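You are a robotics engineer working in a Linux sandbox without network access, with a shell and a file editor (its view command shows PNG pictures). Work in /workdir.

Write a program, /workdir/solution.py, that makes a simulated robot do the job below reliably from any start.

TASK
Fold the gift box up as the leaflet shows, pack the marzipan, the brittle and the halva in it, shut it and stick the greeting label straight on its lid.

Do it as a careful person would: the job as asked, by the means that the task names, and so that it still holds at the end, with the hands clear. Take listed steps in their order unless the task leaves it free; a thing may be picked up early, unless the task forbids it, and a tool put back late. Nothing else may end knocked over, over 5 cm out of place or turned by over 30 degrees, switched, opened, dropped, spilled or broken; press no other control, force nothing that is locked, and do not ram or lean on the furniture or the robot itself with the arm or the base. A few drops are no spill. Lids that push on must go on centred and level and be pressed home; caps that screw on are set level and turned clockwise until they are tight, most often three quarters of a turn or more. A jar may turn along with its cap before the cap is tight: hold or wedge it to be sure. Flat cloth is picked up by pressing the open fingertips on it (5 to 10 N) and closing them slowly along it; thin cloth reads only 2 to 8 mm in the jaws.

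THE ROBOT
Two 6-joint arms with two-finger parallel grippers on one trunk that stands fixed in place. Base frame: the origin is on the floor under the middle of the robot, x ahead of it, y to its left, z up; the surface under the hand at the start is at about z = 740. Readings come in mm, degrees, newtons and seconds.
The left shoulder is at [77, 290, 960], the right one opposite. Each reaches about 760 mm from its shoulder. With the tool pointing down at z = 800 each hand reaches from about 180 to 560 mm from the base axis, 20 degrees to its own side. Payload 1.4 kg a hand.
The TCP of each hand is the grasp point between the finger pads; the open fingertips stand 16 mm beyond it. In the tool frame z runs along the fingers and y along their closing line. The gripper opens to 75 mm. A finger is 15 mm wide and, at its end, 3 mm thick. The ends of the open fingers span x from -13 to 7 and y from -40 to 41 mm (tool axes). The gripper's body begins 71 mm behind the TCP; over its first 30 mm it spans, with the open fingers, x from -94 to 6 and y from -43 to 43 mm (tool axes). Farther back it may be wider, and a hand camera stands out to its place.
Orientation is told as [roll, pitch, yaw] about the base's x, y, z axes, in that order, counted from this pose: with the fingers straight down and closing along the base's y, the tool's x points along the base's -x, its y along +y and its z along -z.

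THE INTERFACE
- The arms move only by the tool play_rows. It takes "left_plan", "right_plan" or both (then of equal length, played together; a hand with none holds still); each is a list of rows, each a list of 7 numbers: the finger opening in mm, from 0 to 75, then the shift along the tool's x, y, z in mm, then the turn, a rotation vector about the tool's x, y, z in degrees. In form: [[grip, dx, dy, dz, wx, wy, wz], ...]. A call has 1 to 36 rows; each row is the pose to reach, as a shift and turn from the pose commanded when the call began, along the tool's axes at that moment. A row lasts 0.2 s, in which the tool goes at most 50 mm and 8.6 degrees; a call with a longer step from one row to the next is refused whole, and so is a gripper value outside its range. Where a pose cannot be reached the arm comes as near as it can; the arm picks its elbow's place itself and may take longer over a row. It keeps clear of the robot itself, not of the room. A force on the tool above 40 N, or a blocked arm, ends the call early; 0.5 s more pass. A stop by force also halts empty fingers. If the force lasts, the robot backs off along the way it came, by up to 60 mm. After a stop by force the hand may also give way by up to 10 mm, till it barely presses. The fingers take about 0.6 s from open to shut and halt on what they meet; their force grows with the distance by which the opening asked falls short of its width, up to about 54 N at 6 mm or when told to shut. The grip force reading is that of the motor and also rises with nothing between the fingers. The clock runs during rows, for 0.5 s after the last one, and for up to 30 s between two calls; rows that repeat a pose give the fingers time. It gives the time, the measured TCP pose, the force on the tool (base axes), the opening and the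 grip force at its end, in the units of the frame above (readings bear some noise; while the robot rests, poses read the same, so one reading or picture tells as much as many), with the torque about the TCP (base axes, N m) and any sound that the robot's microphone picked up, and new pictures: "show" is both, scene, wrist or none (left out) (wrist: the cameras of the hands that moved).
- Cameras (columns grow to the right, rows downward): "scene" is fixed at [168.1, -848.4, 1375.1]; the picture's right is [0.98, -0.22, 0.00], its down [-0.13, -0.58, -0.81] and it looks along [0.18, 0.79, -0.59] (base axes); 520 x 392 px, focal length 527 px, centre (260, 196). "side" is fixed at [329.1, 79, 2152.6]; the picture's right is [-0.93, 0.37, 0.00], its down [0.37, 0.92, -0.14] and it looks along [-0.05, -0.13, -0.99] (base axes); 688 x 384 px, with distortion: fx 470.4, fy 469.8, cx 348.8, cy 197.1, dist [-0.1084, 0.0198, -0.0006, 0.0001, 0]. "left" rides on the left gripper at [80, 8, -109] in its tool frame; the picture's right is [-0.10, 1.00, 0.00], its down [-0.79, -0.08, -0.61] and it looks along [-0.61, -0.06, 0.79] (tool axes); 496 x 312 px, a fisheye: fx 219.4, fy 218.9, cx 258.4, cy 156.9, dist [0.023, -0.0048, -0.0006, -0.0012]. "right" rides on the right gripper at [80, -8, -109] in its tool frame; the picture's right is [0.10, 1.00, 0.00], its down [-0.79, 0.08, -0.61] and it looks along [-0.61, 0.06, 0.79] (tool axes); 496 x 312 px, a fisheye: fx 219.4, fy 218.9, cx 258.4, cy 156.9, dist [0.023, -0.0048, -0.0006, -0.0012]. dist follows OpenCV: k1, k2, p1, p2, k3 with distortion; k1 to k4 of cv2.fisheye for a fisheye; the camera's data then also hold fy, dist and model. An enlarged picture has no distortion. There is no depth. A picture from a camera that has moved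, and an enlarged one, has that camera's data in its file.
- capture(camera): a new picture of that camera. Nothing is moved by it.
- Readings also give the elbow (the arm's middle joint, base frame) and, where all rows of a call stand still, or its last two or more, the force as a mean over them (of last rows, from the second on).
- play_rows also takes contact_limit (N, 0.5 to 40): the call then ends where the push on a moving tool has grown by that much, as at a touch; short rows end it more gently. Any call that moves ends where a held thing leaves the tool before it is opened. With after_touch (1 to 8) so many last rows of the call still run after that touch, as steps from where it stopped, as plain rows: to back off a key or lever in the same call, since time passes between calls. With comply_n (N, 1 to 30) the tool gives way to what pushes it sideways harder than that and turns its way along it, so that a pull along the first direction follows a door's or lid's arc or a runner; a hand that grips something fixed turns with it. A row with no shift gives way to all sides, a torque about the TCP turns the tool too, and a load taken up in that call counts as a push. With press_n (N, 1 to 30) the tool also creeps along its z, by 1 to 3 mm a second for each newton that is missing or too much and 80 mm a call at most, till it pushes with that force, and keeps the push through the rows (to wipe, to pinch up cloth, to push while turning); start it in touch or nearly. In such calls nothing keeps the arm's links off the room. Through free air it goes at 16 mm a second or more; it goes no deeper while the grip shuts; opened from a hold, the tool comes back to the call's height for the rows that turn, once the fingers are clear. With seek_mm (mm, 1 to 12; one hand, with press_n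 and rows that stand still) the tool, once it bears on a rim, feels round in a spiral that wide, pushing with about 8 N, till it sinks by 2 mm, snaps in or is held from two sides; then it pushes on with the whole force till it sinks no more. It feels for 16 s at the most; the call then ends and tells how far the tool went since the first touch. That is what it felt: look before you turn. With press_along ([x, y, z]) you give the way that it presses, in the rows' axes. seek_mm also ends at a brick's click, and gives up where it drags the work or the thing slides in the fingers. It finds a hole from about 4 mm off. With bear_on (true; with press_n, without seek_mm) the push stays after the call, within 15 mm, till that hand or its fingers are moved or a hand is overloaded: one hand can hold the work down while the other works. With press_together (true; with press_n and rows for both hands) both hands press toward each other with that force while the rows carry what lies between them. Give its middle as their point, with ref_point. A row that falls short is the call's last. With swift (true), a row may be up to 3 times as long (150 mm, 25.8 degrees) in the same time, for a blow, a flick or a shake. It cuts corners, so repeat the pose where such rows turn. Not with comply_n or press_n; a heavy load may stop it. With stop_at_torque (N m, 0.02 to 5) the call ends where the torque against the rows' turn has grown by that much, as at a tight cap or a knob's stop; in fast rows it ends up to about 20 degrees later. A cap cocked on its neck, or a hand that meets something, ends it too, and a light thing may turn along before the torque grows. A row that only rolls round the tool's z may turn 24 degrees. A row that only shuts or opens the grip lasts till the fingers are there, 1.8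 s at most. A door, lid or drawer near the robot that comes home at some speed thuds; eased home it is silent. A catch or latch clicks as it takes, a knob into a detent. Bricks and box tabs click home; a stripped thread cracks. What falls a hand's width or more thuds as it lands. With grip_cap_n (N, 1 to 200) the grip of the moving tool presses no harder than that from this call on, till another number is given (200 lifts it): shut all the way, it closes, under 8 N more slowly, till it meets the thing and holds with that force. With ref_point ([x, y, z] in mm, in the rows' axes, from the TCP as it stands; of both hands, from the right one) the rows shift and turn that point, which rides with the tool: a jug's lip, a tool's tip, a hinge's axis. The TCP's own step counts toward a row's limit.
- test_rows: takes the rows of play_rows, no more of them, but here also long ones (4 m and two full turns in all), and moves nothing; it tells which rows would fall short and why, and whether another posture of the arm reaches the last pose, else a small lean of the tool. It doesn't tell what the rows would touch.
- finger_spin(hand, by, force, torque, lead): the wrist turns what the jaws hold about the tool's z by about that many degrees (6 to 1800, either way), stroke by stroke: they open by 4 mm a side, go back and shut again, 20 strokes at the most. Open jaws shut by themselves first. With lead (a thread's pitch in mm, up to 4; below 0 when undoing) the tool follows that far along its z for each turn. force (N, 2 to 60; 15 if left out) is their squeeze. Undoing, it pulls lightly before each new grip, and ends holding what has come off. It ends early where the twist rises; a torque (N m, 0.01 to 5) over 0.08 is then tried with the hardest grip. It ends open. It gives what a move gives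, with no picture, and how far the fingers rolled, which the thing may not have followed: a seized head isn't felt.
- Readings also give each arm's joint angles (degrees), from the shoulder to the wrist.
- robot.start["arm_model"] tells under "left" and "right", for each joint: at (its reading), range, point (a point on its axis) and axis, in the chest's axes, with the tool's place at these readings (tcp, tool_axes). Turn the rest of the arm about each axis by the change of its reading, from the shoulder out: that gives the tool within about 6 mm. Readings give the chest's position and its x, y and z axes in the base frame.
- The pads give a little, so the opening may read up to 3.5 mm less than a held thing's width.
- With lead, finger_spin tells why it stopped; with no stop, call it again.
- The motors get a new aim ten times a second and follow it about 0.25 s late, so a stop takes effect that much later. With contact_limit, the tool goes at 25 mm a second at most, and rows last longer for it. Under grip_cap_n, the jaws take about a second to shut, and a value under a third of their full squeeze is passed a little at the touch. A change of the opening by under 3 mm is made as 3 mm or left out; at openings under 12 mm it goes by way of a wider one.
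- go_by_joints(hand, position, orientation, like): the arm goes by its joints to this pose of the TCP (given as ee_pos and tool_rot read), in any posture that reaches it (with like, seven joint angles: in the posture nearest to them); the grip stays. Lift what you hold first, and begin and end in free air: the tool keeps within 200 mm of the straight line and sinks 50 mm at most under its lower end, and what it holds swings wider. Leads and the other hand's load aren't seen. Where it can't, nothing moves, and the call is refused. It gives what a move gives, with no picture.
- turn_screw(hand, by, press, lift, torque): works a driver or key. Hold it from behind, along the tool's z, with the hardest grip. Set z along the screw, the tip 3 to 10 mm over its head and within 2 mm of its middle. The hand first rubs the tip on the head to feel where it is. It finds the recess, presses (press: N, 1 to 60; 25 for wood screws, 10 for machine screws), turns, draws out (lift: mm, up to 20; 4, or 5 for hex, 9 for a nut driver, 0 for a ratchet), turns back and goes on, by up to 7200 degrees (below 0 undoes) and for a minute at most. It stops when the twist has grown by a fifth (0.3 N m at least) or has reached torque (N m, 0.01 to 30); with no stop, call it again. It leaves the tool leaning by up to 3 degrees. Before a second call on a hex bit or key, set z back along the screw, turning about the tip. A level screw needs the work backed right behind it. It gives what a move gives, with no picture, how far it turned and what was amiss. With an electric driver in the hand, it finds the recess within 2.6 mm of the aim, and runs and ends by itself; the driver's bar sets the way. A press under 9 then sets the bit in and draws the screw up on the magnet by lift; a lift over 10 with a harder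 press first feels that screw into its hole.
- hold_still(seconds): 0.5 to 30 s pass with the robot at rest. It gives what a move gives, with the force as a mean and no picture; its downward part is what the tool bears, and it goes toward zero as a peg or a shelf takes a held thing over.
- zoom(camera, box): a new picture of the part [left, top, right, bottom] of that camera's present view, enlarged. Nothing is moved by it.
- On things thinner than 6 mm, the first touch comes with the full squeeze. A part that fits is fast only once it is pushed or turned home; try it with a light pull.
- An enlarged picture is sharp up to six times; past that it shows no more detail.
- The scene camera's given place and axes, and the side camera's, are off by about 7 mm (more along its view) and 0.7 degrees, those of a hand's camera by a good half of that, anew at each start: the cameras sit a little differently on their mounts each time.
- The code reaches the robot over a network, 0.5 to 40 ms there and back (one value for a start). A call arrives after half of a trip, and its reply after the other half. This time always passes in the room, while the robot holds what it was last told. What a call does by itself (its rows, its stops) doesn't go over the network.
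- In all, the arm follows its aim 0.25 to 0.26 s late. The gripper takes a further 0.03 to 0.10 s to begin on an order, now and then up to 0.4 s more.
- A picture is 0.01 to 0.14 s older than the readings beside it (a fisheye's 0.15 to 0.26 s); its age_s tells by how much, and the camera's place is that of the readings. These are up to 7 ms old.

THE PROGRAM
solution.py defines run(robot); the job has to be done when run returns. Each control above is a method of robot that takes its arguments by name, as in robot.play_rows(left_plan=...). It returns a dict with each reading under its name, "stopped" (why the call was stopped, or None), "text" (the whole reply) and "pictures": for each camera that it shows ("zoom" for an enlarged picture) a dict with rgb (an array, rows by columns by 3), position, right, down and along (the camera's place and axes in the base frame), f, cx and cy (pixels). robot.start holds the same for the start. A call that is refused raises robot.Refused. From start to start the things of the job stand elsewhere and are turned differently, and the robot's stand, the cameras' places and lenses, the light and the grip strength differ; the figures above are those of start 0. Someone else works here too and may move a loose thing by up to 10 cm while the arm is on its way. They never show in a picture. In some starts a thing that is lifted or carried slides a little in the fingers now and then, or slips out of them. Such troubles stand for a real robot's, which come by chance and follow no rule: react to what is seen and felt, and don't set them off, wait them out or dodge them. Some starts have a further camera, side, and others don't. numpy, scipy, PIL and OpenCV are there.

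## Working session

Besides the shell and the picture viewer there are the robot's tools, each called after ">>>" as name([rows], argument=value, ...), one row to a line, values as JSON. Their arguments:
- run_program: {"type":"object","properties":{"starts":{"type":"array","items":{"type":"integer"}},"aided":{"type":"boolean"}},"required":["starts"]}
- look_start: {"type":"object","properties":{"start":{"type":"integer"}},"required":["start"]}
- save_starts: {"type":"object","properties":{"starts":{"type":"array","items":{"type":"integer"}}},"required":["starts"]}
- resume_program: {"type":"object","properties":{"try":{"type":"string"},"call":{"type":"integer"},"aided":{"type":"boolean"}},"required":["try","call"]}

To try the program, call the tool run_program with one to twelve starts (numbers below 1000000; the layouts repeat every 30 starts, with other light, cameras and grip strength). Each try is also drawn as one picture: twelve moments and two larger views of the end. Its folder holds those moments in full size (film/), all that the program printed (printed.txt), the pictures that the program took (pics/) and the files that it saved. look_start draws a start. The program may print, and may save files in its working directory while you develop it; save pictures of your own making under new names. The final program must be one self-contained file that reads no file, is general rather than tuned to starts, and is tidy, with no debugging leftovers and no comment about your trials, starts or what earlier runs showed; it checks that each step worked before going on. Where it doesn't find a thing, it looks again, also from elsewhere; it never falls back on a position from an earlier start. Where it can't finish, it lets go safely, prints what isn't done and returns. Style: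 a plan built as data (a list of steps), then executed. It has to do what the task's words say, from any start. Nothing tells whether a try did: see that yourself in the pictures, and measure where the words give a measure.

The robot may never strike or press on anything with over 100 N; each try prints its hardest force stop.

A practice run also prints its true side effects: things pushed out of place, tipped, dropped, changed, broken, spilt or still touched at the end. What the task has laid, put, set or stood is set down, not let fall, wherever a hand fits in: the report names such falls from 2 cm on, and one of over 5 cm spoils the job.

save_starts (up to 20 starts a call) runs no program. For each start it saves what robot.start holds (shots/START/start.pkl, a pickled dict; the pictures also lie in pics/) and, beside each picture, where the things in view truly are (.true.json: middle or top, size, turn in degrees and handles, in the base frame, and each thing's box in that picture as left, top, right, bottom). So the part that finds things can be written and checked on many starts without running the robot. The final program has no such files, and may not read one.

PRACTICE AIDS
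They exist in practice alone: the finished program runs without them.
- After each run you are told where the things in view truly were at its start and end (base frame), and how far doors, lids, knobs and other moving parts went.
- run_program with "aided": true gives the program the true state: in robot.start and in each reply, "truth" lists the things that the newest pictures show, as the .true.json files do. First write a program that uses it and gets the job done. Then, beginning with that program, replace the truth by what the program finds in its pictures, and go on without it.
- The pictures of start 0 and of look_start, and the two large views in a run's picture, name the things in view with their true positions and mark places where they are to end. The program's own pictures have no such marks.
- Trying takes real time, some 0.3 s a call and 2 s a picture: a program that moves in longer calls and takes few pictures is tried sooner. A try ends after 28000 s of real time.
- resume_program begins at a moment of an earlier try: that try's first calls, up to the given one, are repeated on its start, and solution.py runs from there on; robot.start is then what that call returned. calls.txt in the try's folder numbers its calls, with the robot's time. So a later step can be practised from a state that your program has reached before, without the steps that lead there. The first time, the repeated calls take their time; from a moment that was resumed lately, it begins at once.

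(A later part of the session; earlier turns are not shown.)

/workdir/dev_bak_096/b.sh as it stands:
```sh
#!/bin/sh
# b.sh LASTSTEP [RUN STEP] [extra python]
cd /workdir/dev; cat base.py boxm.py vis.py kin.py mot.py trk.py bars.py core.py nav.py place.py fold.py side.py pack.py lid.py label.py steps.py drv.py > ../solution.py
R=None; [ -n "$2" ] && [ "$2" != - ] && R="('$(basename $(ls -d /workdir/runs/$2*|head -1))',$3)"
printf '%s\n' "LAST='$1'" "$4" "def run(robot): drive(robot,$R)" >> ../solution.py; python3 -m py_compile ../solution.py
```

```bash
cd /workdir; ls dev; wc -l dev/*.py; cat dev/b.sh
```

```text
all.py
b.sh
bars.py
base.py
boxm.py
cal.py
cal2.py
cal3.py
calfit.py
core.py
dbg.py
drv.py
dry.py
e1.py
e10.py
e11.py
e12.py
e13.py
e14.py
e15.py
e16.py
e2.py
e3.py
e4.py
e5.py
e6.py
e7.py
e8.py
e9.py
ed.py
fchk.py
fingerfit.py
fold.py
foot.py
geo.py
gfit.py
gfit2.py
gfit3.py
guard_d.pkl
keys.py
kin.py
label.py
lay.py
lg.sh
lib.py
lid.py
mk.sh
mot.py
nav.py
off.py
old_vis.py
ops.py
ortho.py
pack.py
place.py
plan.py
probe.py
sh2.py
show.py
side.py
side_straddle.bak
steps.py
tchk.py
trk.py
vis.py
vv.py
x1.py
x2.py
    63 dev/all.py
    56 dev/bars.py
    38 dev/base.py
    62 dev/boxm.py
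    22 dev/cal.py
    10 dev/cal2.py
    32 dev/cal3.py
    33 dev/calfit.py
   127 dev/core.py
    66 dev/dbg.py
   112 dev/drv.py
    17 dev/dry.py
    24 dev/e1.py
    27 dev/e10.py
    13 dev/e11.py
    23 dev/e12.py
    18 dev/e13.py
    22 dev/e14.py
    15 dev/e15.py
     9 dev/e16.py
    29 dev/e2.py
    19 dev/e3.py
    24 dev/e4.py
    20 dev/e5.py
    25 dev/e6.py
     6 dev/e7.py
    21 dev/e8.py
    14 dev/e9.py
     4 dev/ed.py
    15 dev/fchk.py
    43 dev/fingerfit.py
   166 dev/fold.py
    11 dev/foot.py
    53 dev/geo.py
    16 dev/gfit.py
    11 dev/gfit2.py
    27 dev/gfit3.py
    25 dev/keys.py
    31 dev/kin.py
    57 dev/label.py
    11 dev/lay.py
    36 dev/lib.py
    46 dev/lid.py
   118 dev/mot.py
    71 dev/nav.py
    14 dev/off.py
    58 dev/old_vis.py
    33 dev/ops.py
     9 dev/ortho.py
    82 dev/pack.py
    42 dev/place.py
    17 dev/plan.py
    10 dev/probe.py
    17 dev/sh2.py
    17 dev/show.py
    65 dev/side.py
    62 dev/steps.py
    20 dev/tchk.py
   163 dev/trk.py
    30 dev/vis.py
     4 dev/vv.py
    17 dev/x1.py
    10 dev/x2.py
  2358 total
#!/bin/sh
# b.sh LASTSTEP [RUNS|-] [extra python]
cd /workdir/dev; cat base.py boxm.py vis.py kin.py mot.py trk.py bars.py core.py nav.py place.py fold.py side.py pack.py lid.py label.py steps.py drv.py > ../solution.py
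R=None; [ -n "$2" ] && [ "$2" != - ] && R="'$2'"
printf '%s\n' "LAST='$1'" "$3" "def run(robot): drive(robot,$R)" >> ../solution.py; python3 -m py_compile ../solution.py
```

```bash
cd /workdir; cat dev/side.py; cat dev/steps.py
```

```text
ROOT=(YTOP+YIN)/2
def on_flap(h,outer,fold,r=42,off=0):
    """Distance from the middle and height of a spot on the outside of a side flap's inner wall, r from its crease."""
    p=tf(frames(side_angles('outer'+LR[h],outer,fold))['inner'+LR[h]],[0,S[h]*(YIN+r),-HALF_T-off])
    return abs(p[1]),p[2]
class Sides(Fold):
    def lift_side(s,h):
        """Prises up a side flap's edge, then takes hold of it and raises the flap, while the other hand pins the base."""
        def pad(u,z,f=0,fz=0,lean=14,pitch=0,gap=40): return at([-8,S[h]*u,z],hand(h,lean,pitch),[1,S[h]*gap/2,15]),gap,[0,-S[h]*f,-fz]
        def grip(outer,gap=0,f=0,r=34):
            lean=np.interp(outer,(0,30),(20,0)); out,high=(ROOT-YW)*np.array(sincos(outer)[::-1])+r*np.array(sincos(lean))
            return pad(YW+out+2+gap/8,high,f,0,lean,-25,gap)
        if h in s.holding: s.let_go(h); s.home(h)
        if OTHER[h] not in s.holding: s.hold(OTHER[h],(-7,-S[h]*42,HALF_T),Rz(-S[h]*12)@hand(OTHER[h],26,0,90),14,56)
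        _,out,high=np.abs(tf(frames(s.ang)['inner'+LR[h]],[0,S[h]*YEDGE,0]))
        if high>42:
            start=s.ang['outer'+LR[h]]; out=max(out,YW+68*sincos(start)[1])+14
            s.aim(50,**{h:[pad(out,z,0,0,0,-25,50)[0] for z in (170,high+25)]}); s.follow({h:[pad(out,68*sincos(start)[0]+30,0,0,0,-25,50),grip(start,30)]})
        else:
            start=0; s.aim(40,**{h:[pad(240,110)[0],pad(240,30)[0]]})
            s.follow({h:[pad(240,12),pad(240,-1.5),pad(240,-1.5,0,4)]},hold=1); floor=max(-3,tf(inv(s.frame[h])@s.arm[h].pose(),[1,S[h]*20,15])[2])
            s.expect(floor<8,'the finger does not get down beside the flap')
            way=[pad(ROOT+r,floor+z,f,fz,np.interp(a,(8,30,45),(14,28,32)),np.interp(a,(30,68),(0,-20))) for a,r,z,f,fz in prising(63.7,0,7,68)]
            s.follow({h:way+[pad(ROOT+18,34,1,0,32,-25,36),pad(ROOT+15,32,1,0,26,-25,26)]},mm=6); s.wait(1)
        s.follow({h:[grip(start,14),grip(start)]},hold=2,kw=dict(grip_cap_n=10)); s.gripping('the side flap',h)
        s.follow({h:[grip(a,0,a/40,34-a/18) for a in np.linspace(start,90,7)[1:]]}); s.wait(3); rose=np.linalg.norm(s.bot.err(h))<20
        s.follow({h:[grip(70),grip(52),grip(52,36),grip(52,36),(up(grip(52,36)[0],55),36),pad(205,135,0,0,10,-25,20)]},mm=18,kw=dict(grip_cap_n=200))
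        s.expect(rose,'the side flap did not rise'); s.ang.update(side_angles('outer'+LR[h],42,15)); s.bot.heard.clear()
    def hold_side_wall(s,h):
        """Takes the box by a finished side wall and holds it down on the table."""
        if h in s.holding: return
        T=at([-12,S[h]*95,30],hand(h,0,-27)); s.aim(40,**{h:[up(T,110),up(T,60)]})
        s.follow({h:[(T,40),(T,0)]},hold=2,kw=dict(grip_cap_n=30)); s.gripping('the side wall',h)
        s.follow({h:[(T,0,[0,0,-13])]},hold=1); s.holding.add(h)
    def hold_back_wall(s,h):
        """Takes this side's back ear and sets it down on the base, so that the back wall stands upright."""
        def grip(wall): return frames({'back':wall})['back']@inv(frames({'back':90})['back'])@at([28,S[h]*97,33],hand(h,0,-42))
        s.let_go(h); first=grip(s.ang['back']); s.aim(40,**{h:[back_off(first,110),back_off(first,65)]})
        s.follow({h:[(first,40),(first,0)]},hold=2,kw=dict(grip_cap_n=25)); s.gripping('the ear',h)
        s.follow({h:[(grip(80),0),(grip(90),0),(grip(90),0,[0,0,-7])]},hold=1); s.holding.add(h); s.ang['back']=90
    def jaws(s,h,upper,lower,force=(0,0),x=-4):
        """A waypoint with the two fingertips at these places (distance from the middle, height), pushing inward and down."""
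        out,rise=lower[0]-upper[0],upper[1]-lower[1]; gap=np.hypot(out,rise)
        return at([x,S[h]*upper[0],upper[1]],hand(h,np.degrees(np.arctan2(rise,out)),-27),[1,-S[h]*gap/2,15]),gap,[0,-S[h]*force[0],-force[1]]
    def roll_side(s,h):
        """Stands a side's outer wall up with the lower finger, and folds the inner wall over the ears with the upper."""
        def cradle(outer,fold,height,off=0):
            upper=on_flap(h,outer,fold,42,off); return s.jaws(h,upper,(max(YW+4,upper[0]+40),height))
        way=[s.jaws(h,*k) for k in (((208,130),(222,127)),((208,70),(222,67)),((180,72),(200,62)),((150,78),(184,52)))]
        way+=[cradle(*k) for k in ((56,28,50),(72,28,46),(86,28,43))]
        way+=[s.jaws(h,*k) for k in (((68,80),(101,38),(0,1)),((64,64),(100,30),(0,2)),((59,46),(101,22),(0,2)),((58,30),(101,17),(0,2)),((66,17),(101,14),(0,2)),((76,13),(101,13),(0,3)))]
        T=at([-4,S[h]*95,13],hand(h,0,-27))
        s.follow({h:way},mm=7); s.follow({h:[(T,16,[0,0,-3]),(T,0,[0,0,-3])]},hold=6); s.wait(2); print('   gap',s.arm[h].gap)
        if not 6<s.arm[h].gap<13: raise Trouble('the side wall is not folded over the ears')
        s.ang.update({'outer'+LR[h]:90,'top'+LR[h]:67,'inner'+LR[h]:113,'earF'+LR[h]:90,'earB'+LR[h]:90})
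    def lock_side(s,h):
        """Tilts the hand along the rolled wall, the fingers guiding it over its slots, and presses on its top with the palm till the tabs click."""
        def astride(x,z,pitch=-43,gap=14,down=0): return at([x,S[h]*95,z],hand(h,0,pitch)),gap,[down/4,0,-down]
        s.follow({h:[astride(-4,13,-27),astride(-2,24,-30),astride(10,30,-38),astride(24,30),astride(24,30),astride(22,22),astride(22,13,gap=10.5)]},hold=2); s.arm[h].bearing=PALM
        for force in (7,13,18,23,27):
            if 'click' in s.bot.heard: break
            s.follow({h:[astride(22,11,gap=10.5,down=force)]},hold=2); print('   press',force,ints(s.bot.r[h+'_wrist_force']),ints(s.bot.err(h)),apart(s.arm[h].cmd,s.arm[h].pose()))
        s.wait(.5); s.follow({h:[astride(22,11,gap=10.5),astride(22,24,gap=14)]}); s.arm[h].bearing=TIP; s.expect('click' in s.bot.heard,'the tabs did not click')
        s.locked.add(h); s.ang.update({'top'+LR[h]:85,'inner'+LR[h]:95,'front':88,'back':88})
        s.follow({h:[astride(22,28,gap=30),astride(5,55,-36,30),astride(-10,110,-27,30)]},mm=15); s.let_go(OTHER[h]); s.survey()
from collections import Counter, namedtuple
# A stage: what it does, how to tell that it is done, the hinges that it works (with their ranges), and its steps.
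Stage=namedtuple('Stage','name done hinges steps')
def folded(hinge,least,*sides):
    """A test that a hinge is bent far enough, or is kept so by one of these locked sides."""
    return lambda job:job.ang[hinge]>least or not job.locked.isdisjoint(sides)
def build_plan():
    plan=[Stage('find the blank',lambda job:job.calibrated,{},[('find_blank',),('calibrate',)]),
          Stage('find the sweets and the label',lambda job:job.label is not None,{},[('find_things',)]),
          Stage('fold the back wall up',folded('back',60,*H),dict(back=(0,100),earBL=(0,60),earBR=(0,60)),[('drag_blank',),('prise_back_ears',),('raise_back',),('crease_back',)]),
          Stage('fold the front wall up',folded('front',60,*H),dict(front=(0,100),earFL=(-15,50),earFR=(-15,50)),[('lift_front',),('raise_front',),('flatten_front_ears',),('crease_front',)])]
    for h in ('right','left'):
        for wall,word in (('F','front'),('B','back')):
            ear='ear'+wall+LR[h]; plan.append(Stage(f'fold the {h} {word} ear in',folded(ear,62,h),{ear:(0,100)},[('crease_ear',h,wall)]))
    for h,before,steady in (('right',[],('hold_back_wall','left')),('left',[('hold_side_wall','right')],('hold_side_wall','right'))):
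        outer='outer'+LR[h]
        plan.append(Stage(f'lift the {h} side flap',folded(outer,33,h),{outer:(0,90)},[('slide_box',h,372,420),*before,('lift_side',h)]))
        plan.append(Stage(f'roll the {h} side over the ears',lambda job,h=h:h in job.locked,{outer:(0,90)},[steady,('roll_side',h),('lock_side',h)]))
    for name in SWEETS:
        first=[('slide_box','lid',372,385)]*(name==SWEETS[0])
        plan.append(Stage(f'pack the {name}',lambda job,name=name:name in job.packed,{},[*first,('park','right'),('pick',name),('pack',name)]))
    for h in ('right','left'):
        wing='wing'+LR[h]; plan.append(Stage(f'fold the {h} wing of the lid in',folded(wing,62),{wing:(0,110)},[('hold_tuck',OTHER[h]),('crease_wing',h)]))
    return plan+[Stage('fold the tuck flap',folded('tuck',45),dict(tuck=(0,100)),[('pin_box','left'),('fold_tuck','right')]),
                 Stage('shut the lid',folded('lid',84),dict(lid=(-10,92)),[('shut_lid','right')]),
                 Stage('stick the label on the lid',lambda job:job.labelled,{},[('take_label',),('stick_label',),('smooth_label',)])]
TRIES=3
class Job(Label):
    def withdraw(s):
        """Lets go of the card and draws both hands back the way that their fingers came."""
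        s.holding=set(); queue=sorted(H,key=lambda h:-s.arm[h].goal[2,3])
        for h in queue:
            a=s.arm[h]; clear=up(back_off(a.goal,60),10)
            try:
                if h in s.bot.carrying: s.move(**{h:up(a.goal,max(0,850-tf(a.goal,TIP)[2]))})
                elif tf(a.goal,TIP)[2]<900:
                    gap=max(a.grip,min(OPEN,a.gap+20)*(a.gap>1)); s.move(kw=dict(grip_cap_n=200),**{h:[(a.goal,gap)]*3+[back_off(a.goal,15),clear,planar(0,S[h]*25,0,45)@clear]})
            except Trouble:
                if len(queue)<5: queue.append(h)
    def perform(s,name,*args): getattr(s,name)(*args)
    def attempt(s,stage,steps):
        try:
            for step in steps: s.perform(*step)
        except (Trouble,s.robot.Refused) as trouble:
            print(f'{stage.name}: {trouble}'); s.perform('recover',stage.hinges)
    def recover(s,hinges):
        """Clears the hands and finds out afresh, from one viewpoint after another, how the box lies."""
        for rise in (0,60,-30):
            try:
                s.check_load(); s.withdraw()
                for h in H if s.calibrated else ():
                    s.travel(h,up(s.home_pose(h),rise),None if h in s.bot.carrying else OPEN)
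                    if s.arm[h].lost: s.bot.resync(h)
                if s.calibrated: s.look(*H,scan=hinges)
                break
            except (Trouble,s.robot.Refused) as trouble: print(f'looking again: {trouble}')
        s.locked|={h for h in H if s.ang['outer'+LR[h]]>82 and s.ang['top'+LR[h]]+s.ang['inner'+LR[h]]>165}
    def work(s,plan):
        tries=Counter()
        while (stage:=next((stage for stage in plan if not stage.done(s)),None)):
            tries[stage.name]+=1; s.expect(tries[stage.name]<=TRIES,'it has been tried %d times'%TRIES)
            s.attempt(stage,stage.steps)
```

```bash
cd /workdir; cat dev/base.py dev/boxm.py dev/mot.py dev/core.py
```

```text
import numpy as np, cv2, re, time, pickle, json
from functools import lru_cache, partial
from itertools import product
from scipy.spatial.transform import Rotation as Rot
R0=np.diag([-1.,1.,-1.])
def rpy2R(r): return Rot.from_euler('xyz',r,degrees=True).as_matrix()@R0
def R2rpy(R): return Rot.from_matrix(R@R0.T).as_euler('xyz',degrees=True)
def rv(v): return Rot.from_rotvec(np.asarray(v,float),degrees=True).as_matrix()
def logR(R): return Rot.from_matrix(R).as_rotvec(degrees=True)
def T_(R,p):
    T=np.eye(4); T[:3,:3]=R; T[:3,3]=p; return T
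def inv(T): return T_(T[:3,:3].T,-T[:3,:3].T@T[:3,3])
def Rx(a): return rv([a,0,0])
def Ry(a): return rv([0,a,0])
def Rz(a): return rv([0,0,a])
def interp(A,B,s):
    return T_(A[:3,:3]@rv(s*logR(A[:3,:3].T@B[:3,:3])),A[:3,3]*(1-s)+B[:3,3]*s)
def pose(r,h): return T_(rpy2R(r[h+'_tool_rot']),r[h+'_ee_pos'])
def camT(p): return T_(np.stack([p['right'],p['down'],p['along']],1),p['position'])
def project(p,P,T=None):
    if T is None: T=camT(p)
    Q=(np.asarray(P,float)-T[:3,3])@T[:3,:3]
    f=p['f']; fy=p.get('fy',f)
    if p.get('model')=='fisheye':
        r=np.hypot(Q[...,0],Q[...,1])+1e-9; th=np.arctan2(r,Q[...,2]); k=p['dist']
        d=th*(1+k[0]*th**2+k[1]*th**4+k[2]*th**6+k[3]*th**8)/r
        x,y=Q[...,0]*d,Q[...,1]*d
    else:
        x,y=Q[...,0]/Q[...,2],Q[...,1]/Q[...,2]
        if 'dist' in p:
            k=p['dist']; r2=x*x+y*y; d=1+k[0]*r2+k[1]*r2**2+k[4]*r2**3
            x,y=x*d+2*k[2]*x*y+k[3]*(r2+2*x*x),y*d+k[2]*(r2+2*y*y)+2*k[3]*x*y
    return np.stack([f*x+p['cx'],fy*y+p['cy']],-1)
def loadpic(fn):
    p=json.load(open(fn.replace('.png','.json')))
    p={k:(np.array(v) if isinstance(v,list) else v) for k,v in p.items()}
    p['rgb']=cv2.imread(fn)[:,:,::-1].copy(); return p
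np.set_printoptions(precision=1,suppress=True,linewidth=200)
# ---- the blank, flat, in the box frame: x to the lid, y to the left, z up from the card's middle plane
HALF_T=1.4
XW,XL,XT=61.6,124.6,244.3
YW,YTOP,YIN,YEDGE,YEAR,YWING=98.35,161.3,168.0,228.3,95.0,87.1
def mir(pts,sx=1,sy=1):
    p=np.array(pts,float)*[sx,sy]
    return p if sx*sy>0 else p[::-1]
def sym(pts):
    p=np.array(pts,float); return np.vstack([p,(p*[1,-1])[::-1]])
EAR=[(64.5,95),(121.7,95),(119.4,127),(105.8,151.8),(68.5,151.8),(64.5,148)]
WING=[(126.5,87.1),(237.2,87.1),(218.3,140.6),(178.3,140.6),(161.3,131.4),(146.3,119.7),(138.3,111.8),(132,103),(128,95)]
PANELS={}
def add(name,parent,piv,axis,poly):
    poly=np.array(poly,float)
    if np.sum(poly[:,0]*np.roll(poly[:,1],-1)-poly[:,1]*np.roll(poly[:,0],-1))<0: poly=poly[::-1]
    PANELS[name]=dict(parent=parent,piv=np.r_[piv,0.],axis=np.r_[axis,0.],poly=poly)
add('base',None,(0,0),(1,0),sym([(-XW,YW),(XW,YW)]))
add('front','base',(-XW,0),(0,1),sym([(-XW,YEAR),(-124,YEAR),(-124,10),(-117,7),(-114,2)]))
add('back','base',(XW,0),(0,-1),sym([(XW,YEAR),(XL,YEAR)]))
add('lid','back',(XL,0),(0,-1),sym([(XL,YWING),(XT,YWING)]))
add('tuck','lid',(XT,0),(0,-1),sym([(XT,82.5),(283,82.3),(291.5,78.6),(297.2,71.4),(300.6,62)]))
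for s,n in ((1,'L'),(-1,'R')):
    add('outer'+n,'base',(0,s*YW),(s,0),mir([(-62.5,YW),(62.5,YW),(62.5,YTOP),(-62.5,YTOP)],1,s))
    add('top'+n,'outer'+n,(0,s*YTOP),(s,0),mir([(-58,YTOP),(58,YTOP),(58,YIN),(-58,YIN)],1,s))
    add('inner'+n,'top'+n,(0,s*YIN),(s,0),mir([(-58,YIN),(58,YIN),(55.3,228.3),(-55.3,228.3)],1,s))
    add('earF'+n,'front',(0,s*YEAR),(s,0),mir(EAR,-1,s))
    add('earB'+n,'back',(0,s*YEAR),(s,0),mir(EAR,1,s))
    add('wing'+n,'lid',(0,s*YWING),(s,0),mir(WING,1,s))
def frames(ang):
    F={}
    for n,p in PANELS.items():
        if p['parent'] is None: F[n]=np.eye(4); continue
        R=rv(p['axis']*ang.get(n,0.))
        F[n]=F[p['parent']]@T_(R,p['piv']-R@p['piv'])
    return F
def tf(T,P): return np.asarray(P,float)@T[:3,:3].T+T[:3,3]
def flat_outline(step=4.):
    pts,nrm=[],[]
    polys=[p['poly'].astype(np.float32) for p in PANELS.values()]
    for poly in polys:
        for a,b in zip(poly,np.roll(poly,-1,0)):
            L=np.linalg.norm(b-a)
            if L<6: continue
            d=(b-a)/L; n=np.array([d[1],-d[0]])
            for s in np.linspace(2.5,L-2.5,max(1,int(L/step))):
                q=a+d*s
                if abs(q[1])>227 and 19<abs(q[0])<45: continue
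                if all(cv2.pointPolygonTest(o,tuple(float(v) for v in q+n*k),False)<0 for o in polys for k in (1,7)):
                    pts.append(q); nrm.append(n)
    z=np.zeros((len(pts),1))
    return np.hstack([pts,z]),np.hstack([nrm,z])
def sample(img,u):
    u=(u-.5).astype(np.float32)
    return cv2.remap(img,u[...,0],u[...,1],cv2.INTER_LINEAR,borderMode=cv2.BORDER_CONSTANT,borderValue=np.nan)
def delta(x): return T_(rv(x[3:6]),x[:3])
def draw_box(img,p,B,ang,C=None,scale=1,col=(255,0,255)):
    F=frames(ang)
    for n,q in PANELS.items():
        poly=q['poly']; pts=np.vstack([np.linspace(a,b,6) for a,b in zip(poly,np.roll(poly,-1,0))])
        u=project(p,tf(B@F[n],np.c_[pts,np.full(len(pts),HALF_T)]),C)*scale-.5
        cv2.polylines(img,[(u*16).astype(np.int32)],True,col,1,cv2.LINE_AA,4)
    return img
H=('left','right')
DEAD=np.array([.34,1.2,.93,.74,.72,.62])
LASH=np.array([.18,.08,.05,.08,.08,.16])
STIFF=np.radians([75,70,70,10,10,10.])
FLEX=np.array([0,.02,.01,.6,.38,.3])
TIP=np.array([1.,0,16]); PALM=np.array([6.,0,-66])
def grav(K,q):
    T,p,a=K.chain(q)
    tau=np.zeros(6)
    for c,m,l in (((p[1]+p[2])/2,1.5,2),((p[2]+p[3])/2,1.,3),(p[4],.8,5),(tf(T,[-40,0,-110]),1.,6)):
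        tau[:l]+=np.sum(a[:l]*np.cross((c-p[:l])/1000,[0,0,-9.8*m]),1)
    return tau
# The hand as balls (tool frame: middle and radius), for keeping it clear of the robot's crossbeam and shoulders.
BALLS=np.array([(x,side*y,z,r) for x,y,z,r in ((88,6,-122,30),(-6,45,-52,37),(-78,34,-59,46),(2,39,3,25),(-47,0,-189,54)) for side in (1,-1)])
def body_room(T):
    x,y,z=tf(T,BALLS[:,:3]).T; y=np.abs(y)
    def beyond(*d): return np.linalg.norm(np.maximum(d,0),axis=0)+np.minimum(np.max(d,0),0)
    return (np.minimum(beyond(x-149,np.abs(z-827)-24,y-418),beyond(np.hypot(x-36,y-290)-57,z-990))-BALLS[:,3]).min()
def shun_body(T,room=6):
    """The pose tilted about the fingertips, by 20 degrees at most, till it is clear of the robot."""
    for _ in range(20):
        if body_room(T)>room: break
        slope=np.array([body_room(at(tf(T,TIP),rv(e)@T[:3,:3]))-body_room(T) for e in np.eye(3)])
        T=at(tf(T,TIP),rv(slope/(np.linalg.norm(slope)+1e-6))@T[:3,:3])
    return T
class Arm:
    bearing=TIP
    def __init__(s,h,r,model):
        s.h=h; s.K=Kin(model); s.off=np.zeros(6); s.mount=np.zeros(6); s.dead=DEAD.copy()
        s.q=joints(r,h); s.read(r); s.qc=s.q.copy(); s.cmd=s.K.fk(s.q); s.grip=min(75,r[h+'_finger_gap']); s.load=np.zeros(6); s.goal=s.pose(); s.F=np.zeros(3); s.lost=False
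    def read(s,r):
        s.q=s.K.ik(pose(r,s.h),joints(r,s.h))[0]; s.gap=r[s.h+'_finger_gap']
    def lag(s): return np.clip((s.qc-s.load-s.q)/(.7*s.dead),-1,1)
    def bend(s,q,lag): return s.off+FLEX*grav(s.K,q)-LASH*lag
    def pose(s): return s.K.fk(s.q+s.bend(s.q,s.lag()))
    def camera(s,p): return s.pose()@inv(s.K.fk(s.q))@camT(p)@delta(s.mount)
    def rows(s,way):
        warned=0; out=[]; q=s.q.copy(); lag=s.lag()
        for T,g,F in way:
            qt,err=s.K.ik(T,q+s.off,spare=3.5)
            if err>3 and not warned: warned=1; print('unreachable',s.h,T[:3,3],R2rpy(T[:3,:3]),qt,err)
            if err>12: raise Trouble('the %s hand cannot reach its work'%s.h)
            qn=qt-s.bend(qt,0)
            lag=np.clip(lag+(qn+LASH*lag-q)/.15,-1,1)
            q=qn+LASH*lag
            _,p,a=s.K.chain(q)
            load=np.sum(a*np.cross((tf(T,s.bearing)-p)/1000,F),1)/STIFF
            qc=np.clip(q+lag*s.dead+load,s.K.rng[:,0]+.3,s.K.rng[:,1]-.3)
            out.append((shun_body(s.K.fk(qc)),g,qc,load))
        return out
def apart(A,B):
    """The distance and the angle between two poses."""
    return np.array([np.linalg.norm(A[:3,3]-B[:3,3]),np.linalg.norm(logR(A[:3,:3].T@B[:3,:3]))])
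def as_row(start,T,grip):
    D=inv(start)@T
    return [float(x) for x in (np.clip(grip,0,75),*D[:3,3],*logR(D[:3,:3]))]
SHORTFALL=' hand out of reach, approached as far as the arm can'
class Bot:
    """Moves the arms along ways of (pose, opening, force), and keeps track of what they were last told."""
    def __init__(s,robot):
        s.robot=robot; s.r=robot.start; s.heard=[]; s.carrying={}
        s.arm={h:Arm(h,s.r,s.r['arm_model'][h]) for h in H}
    def take(s,r):
        s.r=r; s.heard+=re.findall(r'\w+',str(r.get('heard','')))
        for a in s.arm.values(): a.read(r)
        return r
    def resync(s,h):
        """After a stop the commanded pose is known only roughly. This sets it anew; the hand must be in free air."""
        a=s.arm[h]; pose={'position':a.cmd[:3,3].tolist(),'orientation':R2rpy(a.cmd[:3,:3]).tolist()}
        s.take(s.robot.go_by_joints(hand=h,like=s.r[h+'_joint angles'],**pose)); a.lost=False
    def play(s,ways,patience=5,**kw):
        n=max(len(v) for v in ways.values()); ways={h:v+[v[-1]]*(n-len(v)) for h,v in ways.items()}
        rows={h:s.arm[h].rows(v) for h,v in ways.items()}; fine={h:[(s.arm[h].cmd,)] for h in ways}; source=[0]
        for i in range(n):
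            m=int(np.ceil(max(1e-3,*(max(apart(fine[h][-1][0],rows[h][i][0])/[49,8.4]) for h in ways)))); source+=[i]*m
            for h in ways: fine[h]+=[(interp(fine[h][-1][0],rows[h][i][0],(k+1)/m),)+rows[h][i][1:] for k in range(m)]
        for k in range(1,len(source),36):
            r=s.take(s.robot.play_rows(**{h+'_plan':[as_row(s.arm[h].cmd,T,g) for T,g,_,_ in v[k:k+36]] for h,v in fine.items()},**kw))
            hitch=r['stopped'] or ' '.join(r.get(h+SHORTFALL,'') for h in ways).strip()
            ended=re.search(r'row (\d+)',hitch); row=min(len(source)-1,k+(int(ended[1])-1 if ended else 35))
            for h,v in fine.items():
                a=s.arm[h]; a.cmd,a.grip,a.qc,a.load=v[row]; a.goal=ways[h][source[row]][0]
                short=re.search(r'short by (\S+) mm and (\S+) deg',r.get(h+SHORTFALL,''))
                if short:
                    part=np.array(short.groups(),float)@[1,3]/(apart(a.cmd,v[row-1][0])@[1,3]+.1)
                    a.cmd=interp(a.cmd,v[row-1][0],min(1,part)); a.lost=True
            if not hitch: continue
            print('   HITCH',hitch[:110],*[ints(s.arm[h].goal[:3,3]) for h in ways])
            if r['stopped']:
                kept={h:[(a.goal,a.grip,a.F)] for h,a in s.arm.items()}
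                s.halted()
                if patience and 'left the tool' in hitch and not s.carrying:
                    return s.play({**kept,**{h:v[source[row]:] for h,v in ways.items()}},patience-1,**kw)
            elif patience:
                rest=[i for i in range(source[row],n) if any(apart(v[i][0],v[source[row]][0])@[1,3]>4 or v[i][1]!=s.arm[h].grip for h,v in ways.items())]
                return s.play({h:v[rest[0]:] for h,v in ways.items()},patience-1,**kw) if rest else r
            for a in s.arm.values(): a.goal=a.pose(); a.F=np.zeros(3); a.lost=True
            raise Trouble(hitch)
        return s.r
    def move(s,mm=20,deg=5,hold=0,kw={},**tg):
        """each target: pose or (pose, grip[, force])"""
        legs={}
        for h,Ts in tg.items():
            if not isinstance(Ts,list): Ts=[Ts]
            a=s.arm[h]; A=a.goal; g0=a.grip; F0=a.F; v=[]
            for T in Ts:
                T=T if isinstance(T,tuple) else (T,)
                B=T[0]; g1=T[1] if len(T)>1 and T[1] is not None else g0; F1=np.array(T[2],float) if len(T)>2 else np.zeros(3)
                n=int(max(1,np.ceil(np.linalg.norm(A[:3,3]-B[:3,3])/mm),np.ceil(np.linalg.norm(logR(A[:3,:3].T@B[:3,:3]))/deg),np.ceil(np.linalg.norm(F1-F0)/3)))
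                v+=[(interp(A,B,t),g0+(g1-g0)*t,F0+(F1-F0)*t) for t in np.arange(1,n+1)/n]
                A,g0,F0=B,g1,F1
            legs[h]=v+[v[-1]]*hold; a.F=F0
        return s.play(legs,**kw)
    def halted(s):
        for a in s.arm.values(): a.qc=a.q.copy(); a.cmd=a.K.fk(a.q); a.load=np.zeros(6)
    def err(s,h):
        a=s.arm[h]; return tf(a.pose(),TIP)-tf(a.goal,TIP)
def at(p,R,pt=TIP): return T_(R,np.asarray(p,float)-R@np.asarray(pt,float))
S=dict(left=1,right=-1); LR=dict(left='L',right='R'); OTHER=dict(left='right',right='left')
OPEN=75; TABLE=740.; CARD_Z=741.5
CREASE=.0138
class Trouble(Exception):
    """A step did not go as planned."""
def sincos(a): return np.sin(np.radians(a)),np.cos(np.radians(a))
def axes(z,x):
    z=np.array(z,float)/np.linalg.norm(z); x=np.array(x,float); x=x-z*(x@z); x/=np.linalg.norm(x)
    return np.stack([x,np.cross(z,x),z],1)
def hand(h,lean,pitch=0,yaw=0):
    """Tool axes: leaning outward, pitched (below 0 the fingers point ahead), and turned so that the camera goes outward."""
    return Rx(-S[h]*lean)@Ry(pitch)@Rz(-S[h]*yaw)@R0
def up(T,z): return planar(0,0,0,z)@T
def back_off(T,d): return T@planar(0,0,0,-d)
def yaw_of(T): return np.degrees(np.arctan2(T[1,0],T[0,0]))
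def finger_points(gap):
    z=np.linspace(15,-50,27); edge=np.interp(-z,[-15,-6,15,30,40,43],[-4,-14,-35,-55,-75,-94]); thick=np.interp(-z,[-15,0,12,30,50],[3,5.3,7.6,15,24])
    P=np.vstack([np.c_[edge,0*z+3,z],np.c_[0*z+6,thick,z]])+[0,gap/2,0]
    return np.vstack([P,P*[1,-1,1]])
def touch(F,panel,R,spot,side=-1,gap=0):
    """The tool's pose with its tip at a spot of a panel and the fingers just touching the outer (-1) or inner (1) face."""
    T=at([*spot,0],F[:3,:3].T@R); P=tf(T,finger_points(gap))
    T[2,3]+=side*(HALF_T-(P[outside(panel,P)<.5,2]*side).min())
    return F@T
class Core:
    def __init__(s,robot):
        s.robot=robot; s.bot=Bot(robot); s.arm=s.bot.arm; s.B=planar(350,-30,0,CARD_Z); s.ang={n:0. for n in NAMES}
        s.frame={}; s.packed={}; s.calibrated=False; s.label=None; s.sweets={}; s.locked=set(); s.labelled=False; s.holding=set(); s.error=(8,3.5)
    def move(s,**k): return s.bot.move(**k)
    def view(s,camera):
        p=s.robot.capture(camera=camera)['pictures'][camera]; hands=[(a.pose(),a.gap,h==camera) for h,a in s.arm.items()]
        if camera not in H: return View(p,camT(p),hands,None,(8,.8))
        a=s.arm[camera]; return View(p,a.camera(p),hands,tf(a.pose(),TIP),s.error)
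    def look(s,*hs,scan={},moved=None,must=True):
        """Finds the box afresh with these hands' cameras; scan: hinges that have been worked, with the range they may be in."""
        views=[s.view(h) for h in hs]; moved=moved or ((3,3,1) if s.holding else (10,10,3))
        spread={n:2. for n in NAMES if s.ang[n]>5}; spread.update({n:12. for n in scan})
        def fit(B,reaches):
            f=Fit(views,B,s.ang).refine(spread,moved,reaches)
            for n,(low,high) in scan.items(): f.scan(n,low,high)
            return f.refine({**spread,**{n:5. for n in scan}},(3,3,1),(6,4,2.5)) if scan else f
        f=fit(s.B,(14,8,5,3,2.5))
        if f.share<.8 and must:
            f=max([f]+[fit(B,(20,12,8,5,3,2.5)) for B in search(views,s.B,s.ang,24 if s.holding else 120,10 if s.holding else 35,3)],key=Fit.score)
        s.seen(hs,f)
        if not f.sound():
            if must: raise Trouble('the box is not to be made out')
            return f
        s.frame={h:E@inv(s.B)@f.B for h,E in s.frame.items()}|{h:E@f.B for h,E in zip(hs,f.shifts)}; s.B,s.ang=f.B,f.ang
        return f
    def seen(s,hs,f): pass
    def shift_box(s,place): s.frame={h:E@inv(s.B)@place for h,E in s.frame.items()}; s.B=place
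    def home_pose(s,h,spot=(-25,160,185)):
        """Where a hand waits beside the box and looks at it, not too close to its own shoulder."""
        T=s.B@at(np.multiply(spot,[1,S[h],1]),hand(h,15,0,75))
        T[0,3]=max(T[0,3],77+np.sqrt(max(0,255**2-(S[h]*T[1,3]-290)**2)))
        return T
    def home(s,*hs):
        s.move(mm=35,deg=7,hold=2,**{h:(s.home_pose(h),None if h in s.bot.carrying else OPEN) for h in hs})
        for h in hs:
            if s.arm[h].lost: s.bot.resync(h)
    def park(s,h): s.move(mm=35,deg=7,**{h:s.home_pose(h,(-25,235,190))})
    def survey(s,**scan):
        free=[h for h in H if h not in s.holding]; s.home(*free)
        return s.look(*free,scan=scan)
    def aim(s,grip=0,**poses):
        """Goes to these poses (box frame, the last near the work) and measures there how the box lies for each hand."""
        s.move(mm=35,deg=7,hold=2,**{h:[(s.frame[h]@T,grip) for T in Ts] for h,Ts in poses.items()})
        s.look(*poses,must=False)
    def hold(s,h,spot,R,force=11,gap=0):
        """Pins the card to the table with the fingertips."""
        T=at(spot,R)
        if h in s.holding: s.holding.remove(h); s.move(mm=25,**{h:[s.arm[h].goal,up(s.arm[h].goal,30)]})
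        else: s.move(mm=35,deg=7,**{h:(s.frame[h]@up(T,110),gap)})
        s.aim(gap,**{h:[up(T,30)]}); T=s.frame[h]@T
        s.move(mm=8,hold=2,**{h:[(up(T,10),gap),(T,gap),(T,gap,[0,0,-6])]}); e=s.bot.err(h)[2]; T=up(T,e)
        s.move(mm=8,**{h:[(up(T,2),gap,[0,0,-6]),(T,gap,[0,0,-force])]}); s.holding.add(h); print('   hold',round(e,1),round(s.bot.err(h)[2],1),ints(s.bot.r[h+'_wrist_force']))
    def let_go(s,h):
        if h in s.holding:
            T=s.arm[h].goal; s.holding.remove(h); gap=s.arm[h].grip or 30*(s.arm[h].gap>1)
            s.move(mm=25,kw=dict(grip_cap_n=200),**{h:[T,(T,gap),(T,gap),back_off(T,15),up(back_off(T,70),50)]})
    def stroke(s,h,panel,keys,spot,side=-1,push=1.,gap=0):
        """Waypoints (box frame) that swing a panel through keys of (angle, lean, pitch, yaw), with the force its crease takes."""
        keys=np.c_[keys,np.broadcast_to(spot,(len(keys),2))]; p=PANELS[panel]; way=[]; width=np.ptp(p['poly']@p['axis'][:2])
        for t in np.linspace(0,len(keys)-1,int(np.abs(np.diff(keys[:,0])).sum()/9)+2):
            a,*turn,x,y=[np.interp(t,range(len(keys)),k) for k in keys.T]; F=frames({**s.ang,panel:a})[panel]
            radius=np.linalg.norm(np.cross([x,y,0]-p['piv'],p['axis'])); bend=max(0,min(a-s.ang[panel],max(.45*a,15))) if side<0 else -15
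            way.append((touch(F,panel,hand(h,*turn),(x,y),side,gap),gap,F[:3,2]*push*CREASE*width*bend/radius))
        return way[:1]*2+way
    def follow(s,ways,**k):
        return s.move(**{'mm':10,**k},**{h:[(s.frame[h]@w[0],w[1],s.frame[h][:3,:3]@(w[2] if len(w)>2 else np.zeros(3))) for w in way] for h,way in ways.items()})
    def expect(s,ok,otherwise):
        if not ok: raise Trouble(otherwise)
    def gripping(s,what,*hs): s.expect(min(s.arm[h].gap for h in hs)>.8,what+' is not in the jaws')
    def wait(s,seconds): s.bot.take(s.robot.hold_still(seconds=seconds))
    # ---- finding the blank and calibrating the arms on it
    def find_blank(s):
        views=[s.view(c) for c in s.robot.start['pictures']]
        fits=[Fit(views,B,s.ang).refine({},(15,15,5),(24,16,10,6,4,2.5)) for B in search(views,planar(350,-30,0,CARD_Z),s.ang,220,45,2)]
        f=max(fits,key=Fit.score)
        if not f.sound(): raise Trouble('the blank is not to be made out')
        s.B=f.B; s.frame={h:s.B for h in H}; s.least_x=s.B[0,3]-65-.9*abs(yaw_of(s.B))
    def calibrate(s):
        """Looks at the flat blank from several postures and fits each arm's joint offsets and camera mount."""
        x,y=np.clip(s.B[0,3]+50,340,420),s.B[1,3]*.7; shots={h:[] for h in H}
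        s.move(mm=35,deg=7,**{h:T_(a.pose()[:3,:3],np.r_[a.pose()[:2,3],max(a.pose()[2,3],950)]) for h,a in s.arm.items()})
        for dx,dy,z,*turn in ((-20,150,930,10,0,0),(20,120,870,0,-25,-20),(-30,170,860,48,5,0),(30,180,875,30,-25,25),(-40,150,885,20,-5,85),(10,165,845,20,0,10)):
            s.move(mm=35,deg=7,hold=3,**{h:(T_(hand(h,*turn),[x+dx,y+S[h]*dy,z]),OPEN) for h in H})
            for h,a in s.arm.items():
                v=s.view(h); f=Fit([v],s.B,s.ang).refine({},(.01,.01,.01),(26,18,12,8,5,3,2.5))
                if f.sound(): shots[h].append((a.q.copy(),a.bend(a.q,a.lag())-a.off,inv(a.K.fk(a.q))@camT(v.p),inv(f.shifts[0]@s.B)@v.C,np.abs(a.qc-a.q),v.p))
        if min(map(len,shots.values()))<4: raise Trouble('too few views of the blank')
        mounts={h:fit_mount([t[5] for t in shots[h]],shots[h][0][2],OPEN) for h in H}
        def misses(x):
            out=[]
            for h,own in zip(H,x[3:].reshape(2,12)):
                out.append(np.linalg.cholesky(mounts[h][1]).T@(own[6:]-mounts[h][0]))
                for q,bend,X,C,_,_ in shots[h]:
                    model=s.arm[h].K.fk(q+bend+own[:6]); true=s.B@planar(*x[:3])@C@inv(X@delta(own[6:]))
                    out.append(np.r_[tf(true,TIP)-tf(model,TIP),logR(true[:3,:3]@model[:3,:3].T)*4])
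            return np.ravel(out)*2
        own=np.r_[1/np.array([1,1.2,1.2,2,1.5,2]),np.zeros(6)]
        x,r,_=robust_fit(misses,np.r_[np.zeros(9),mounts['left'][0],np.zeros(6),mounts['right'][0]],2,3,np.r_[1/6,1/6,1,own,own])
        if np.percentile(np.abs(r),90)>14: raise Trouble('the views of the blank disagree')
        for h,own in zip(H,x[3:].reshape(2,12)):
            a=s.arm[h]; a.off,a.mount=own[:6],own[6:]; a.goal=a.pose(); a.dead=(DEAD+np.median([t[4] for t in shots[h]],0))/2
        s.B=s.B@planar(*x[:3]); s.frame={h:s.B for h in H}; s.error=(4,1.2); s.calibrated=True
```

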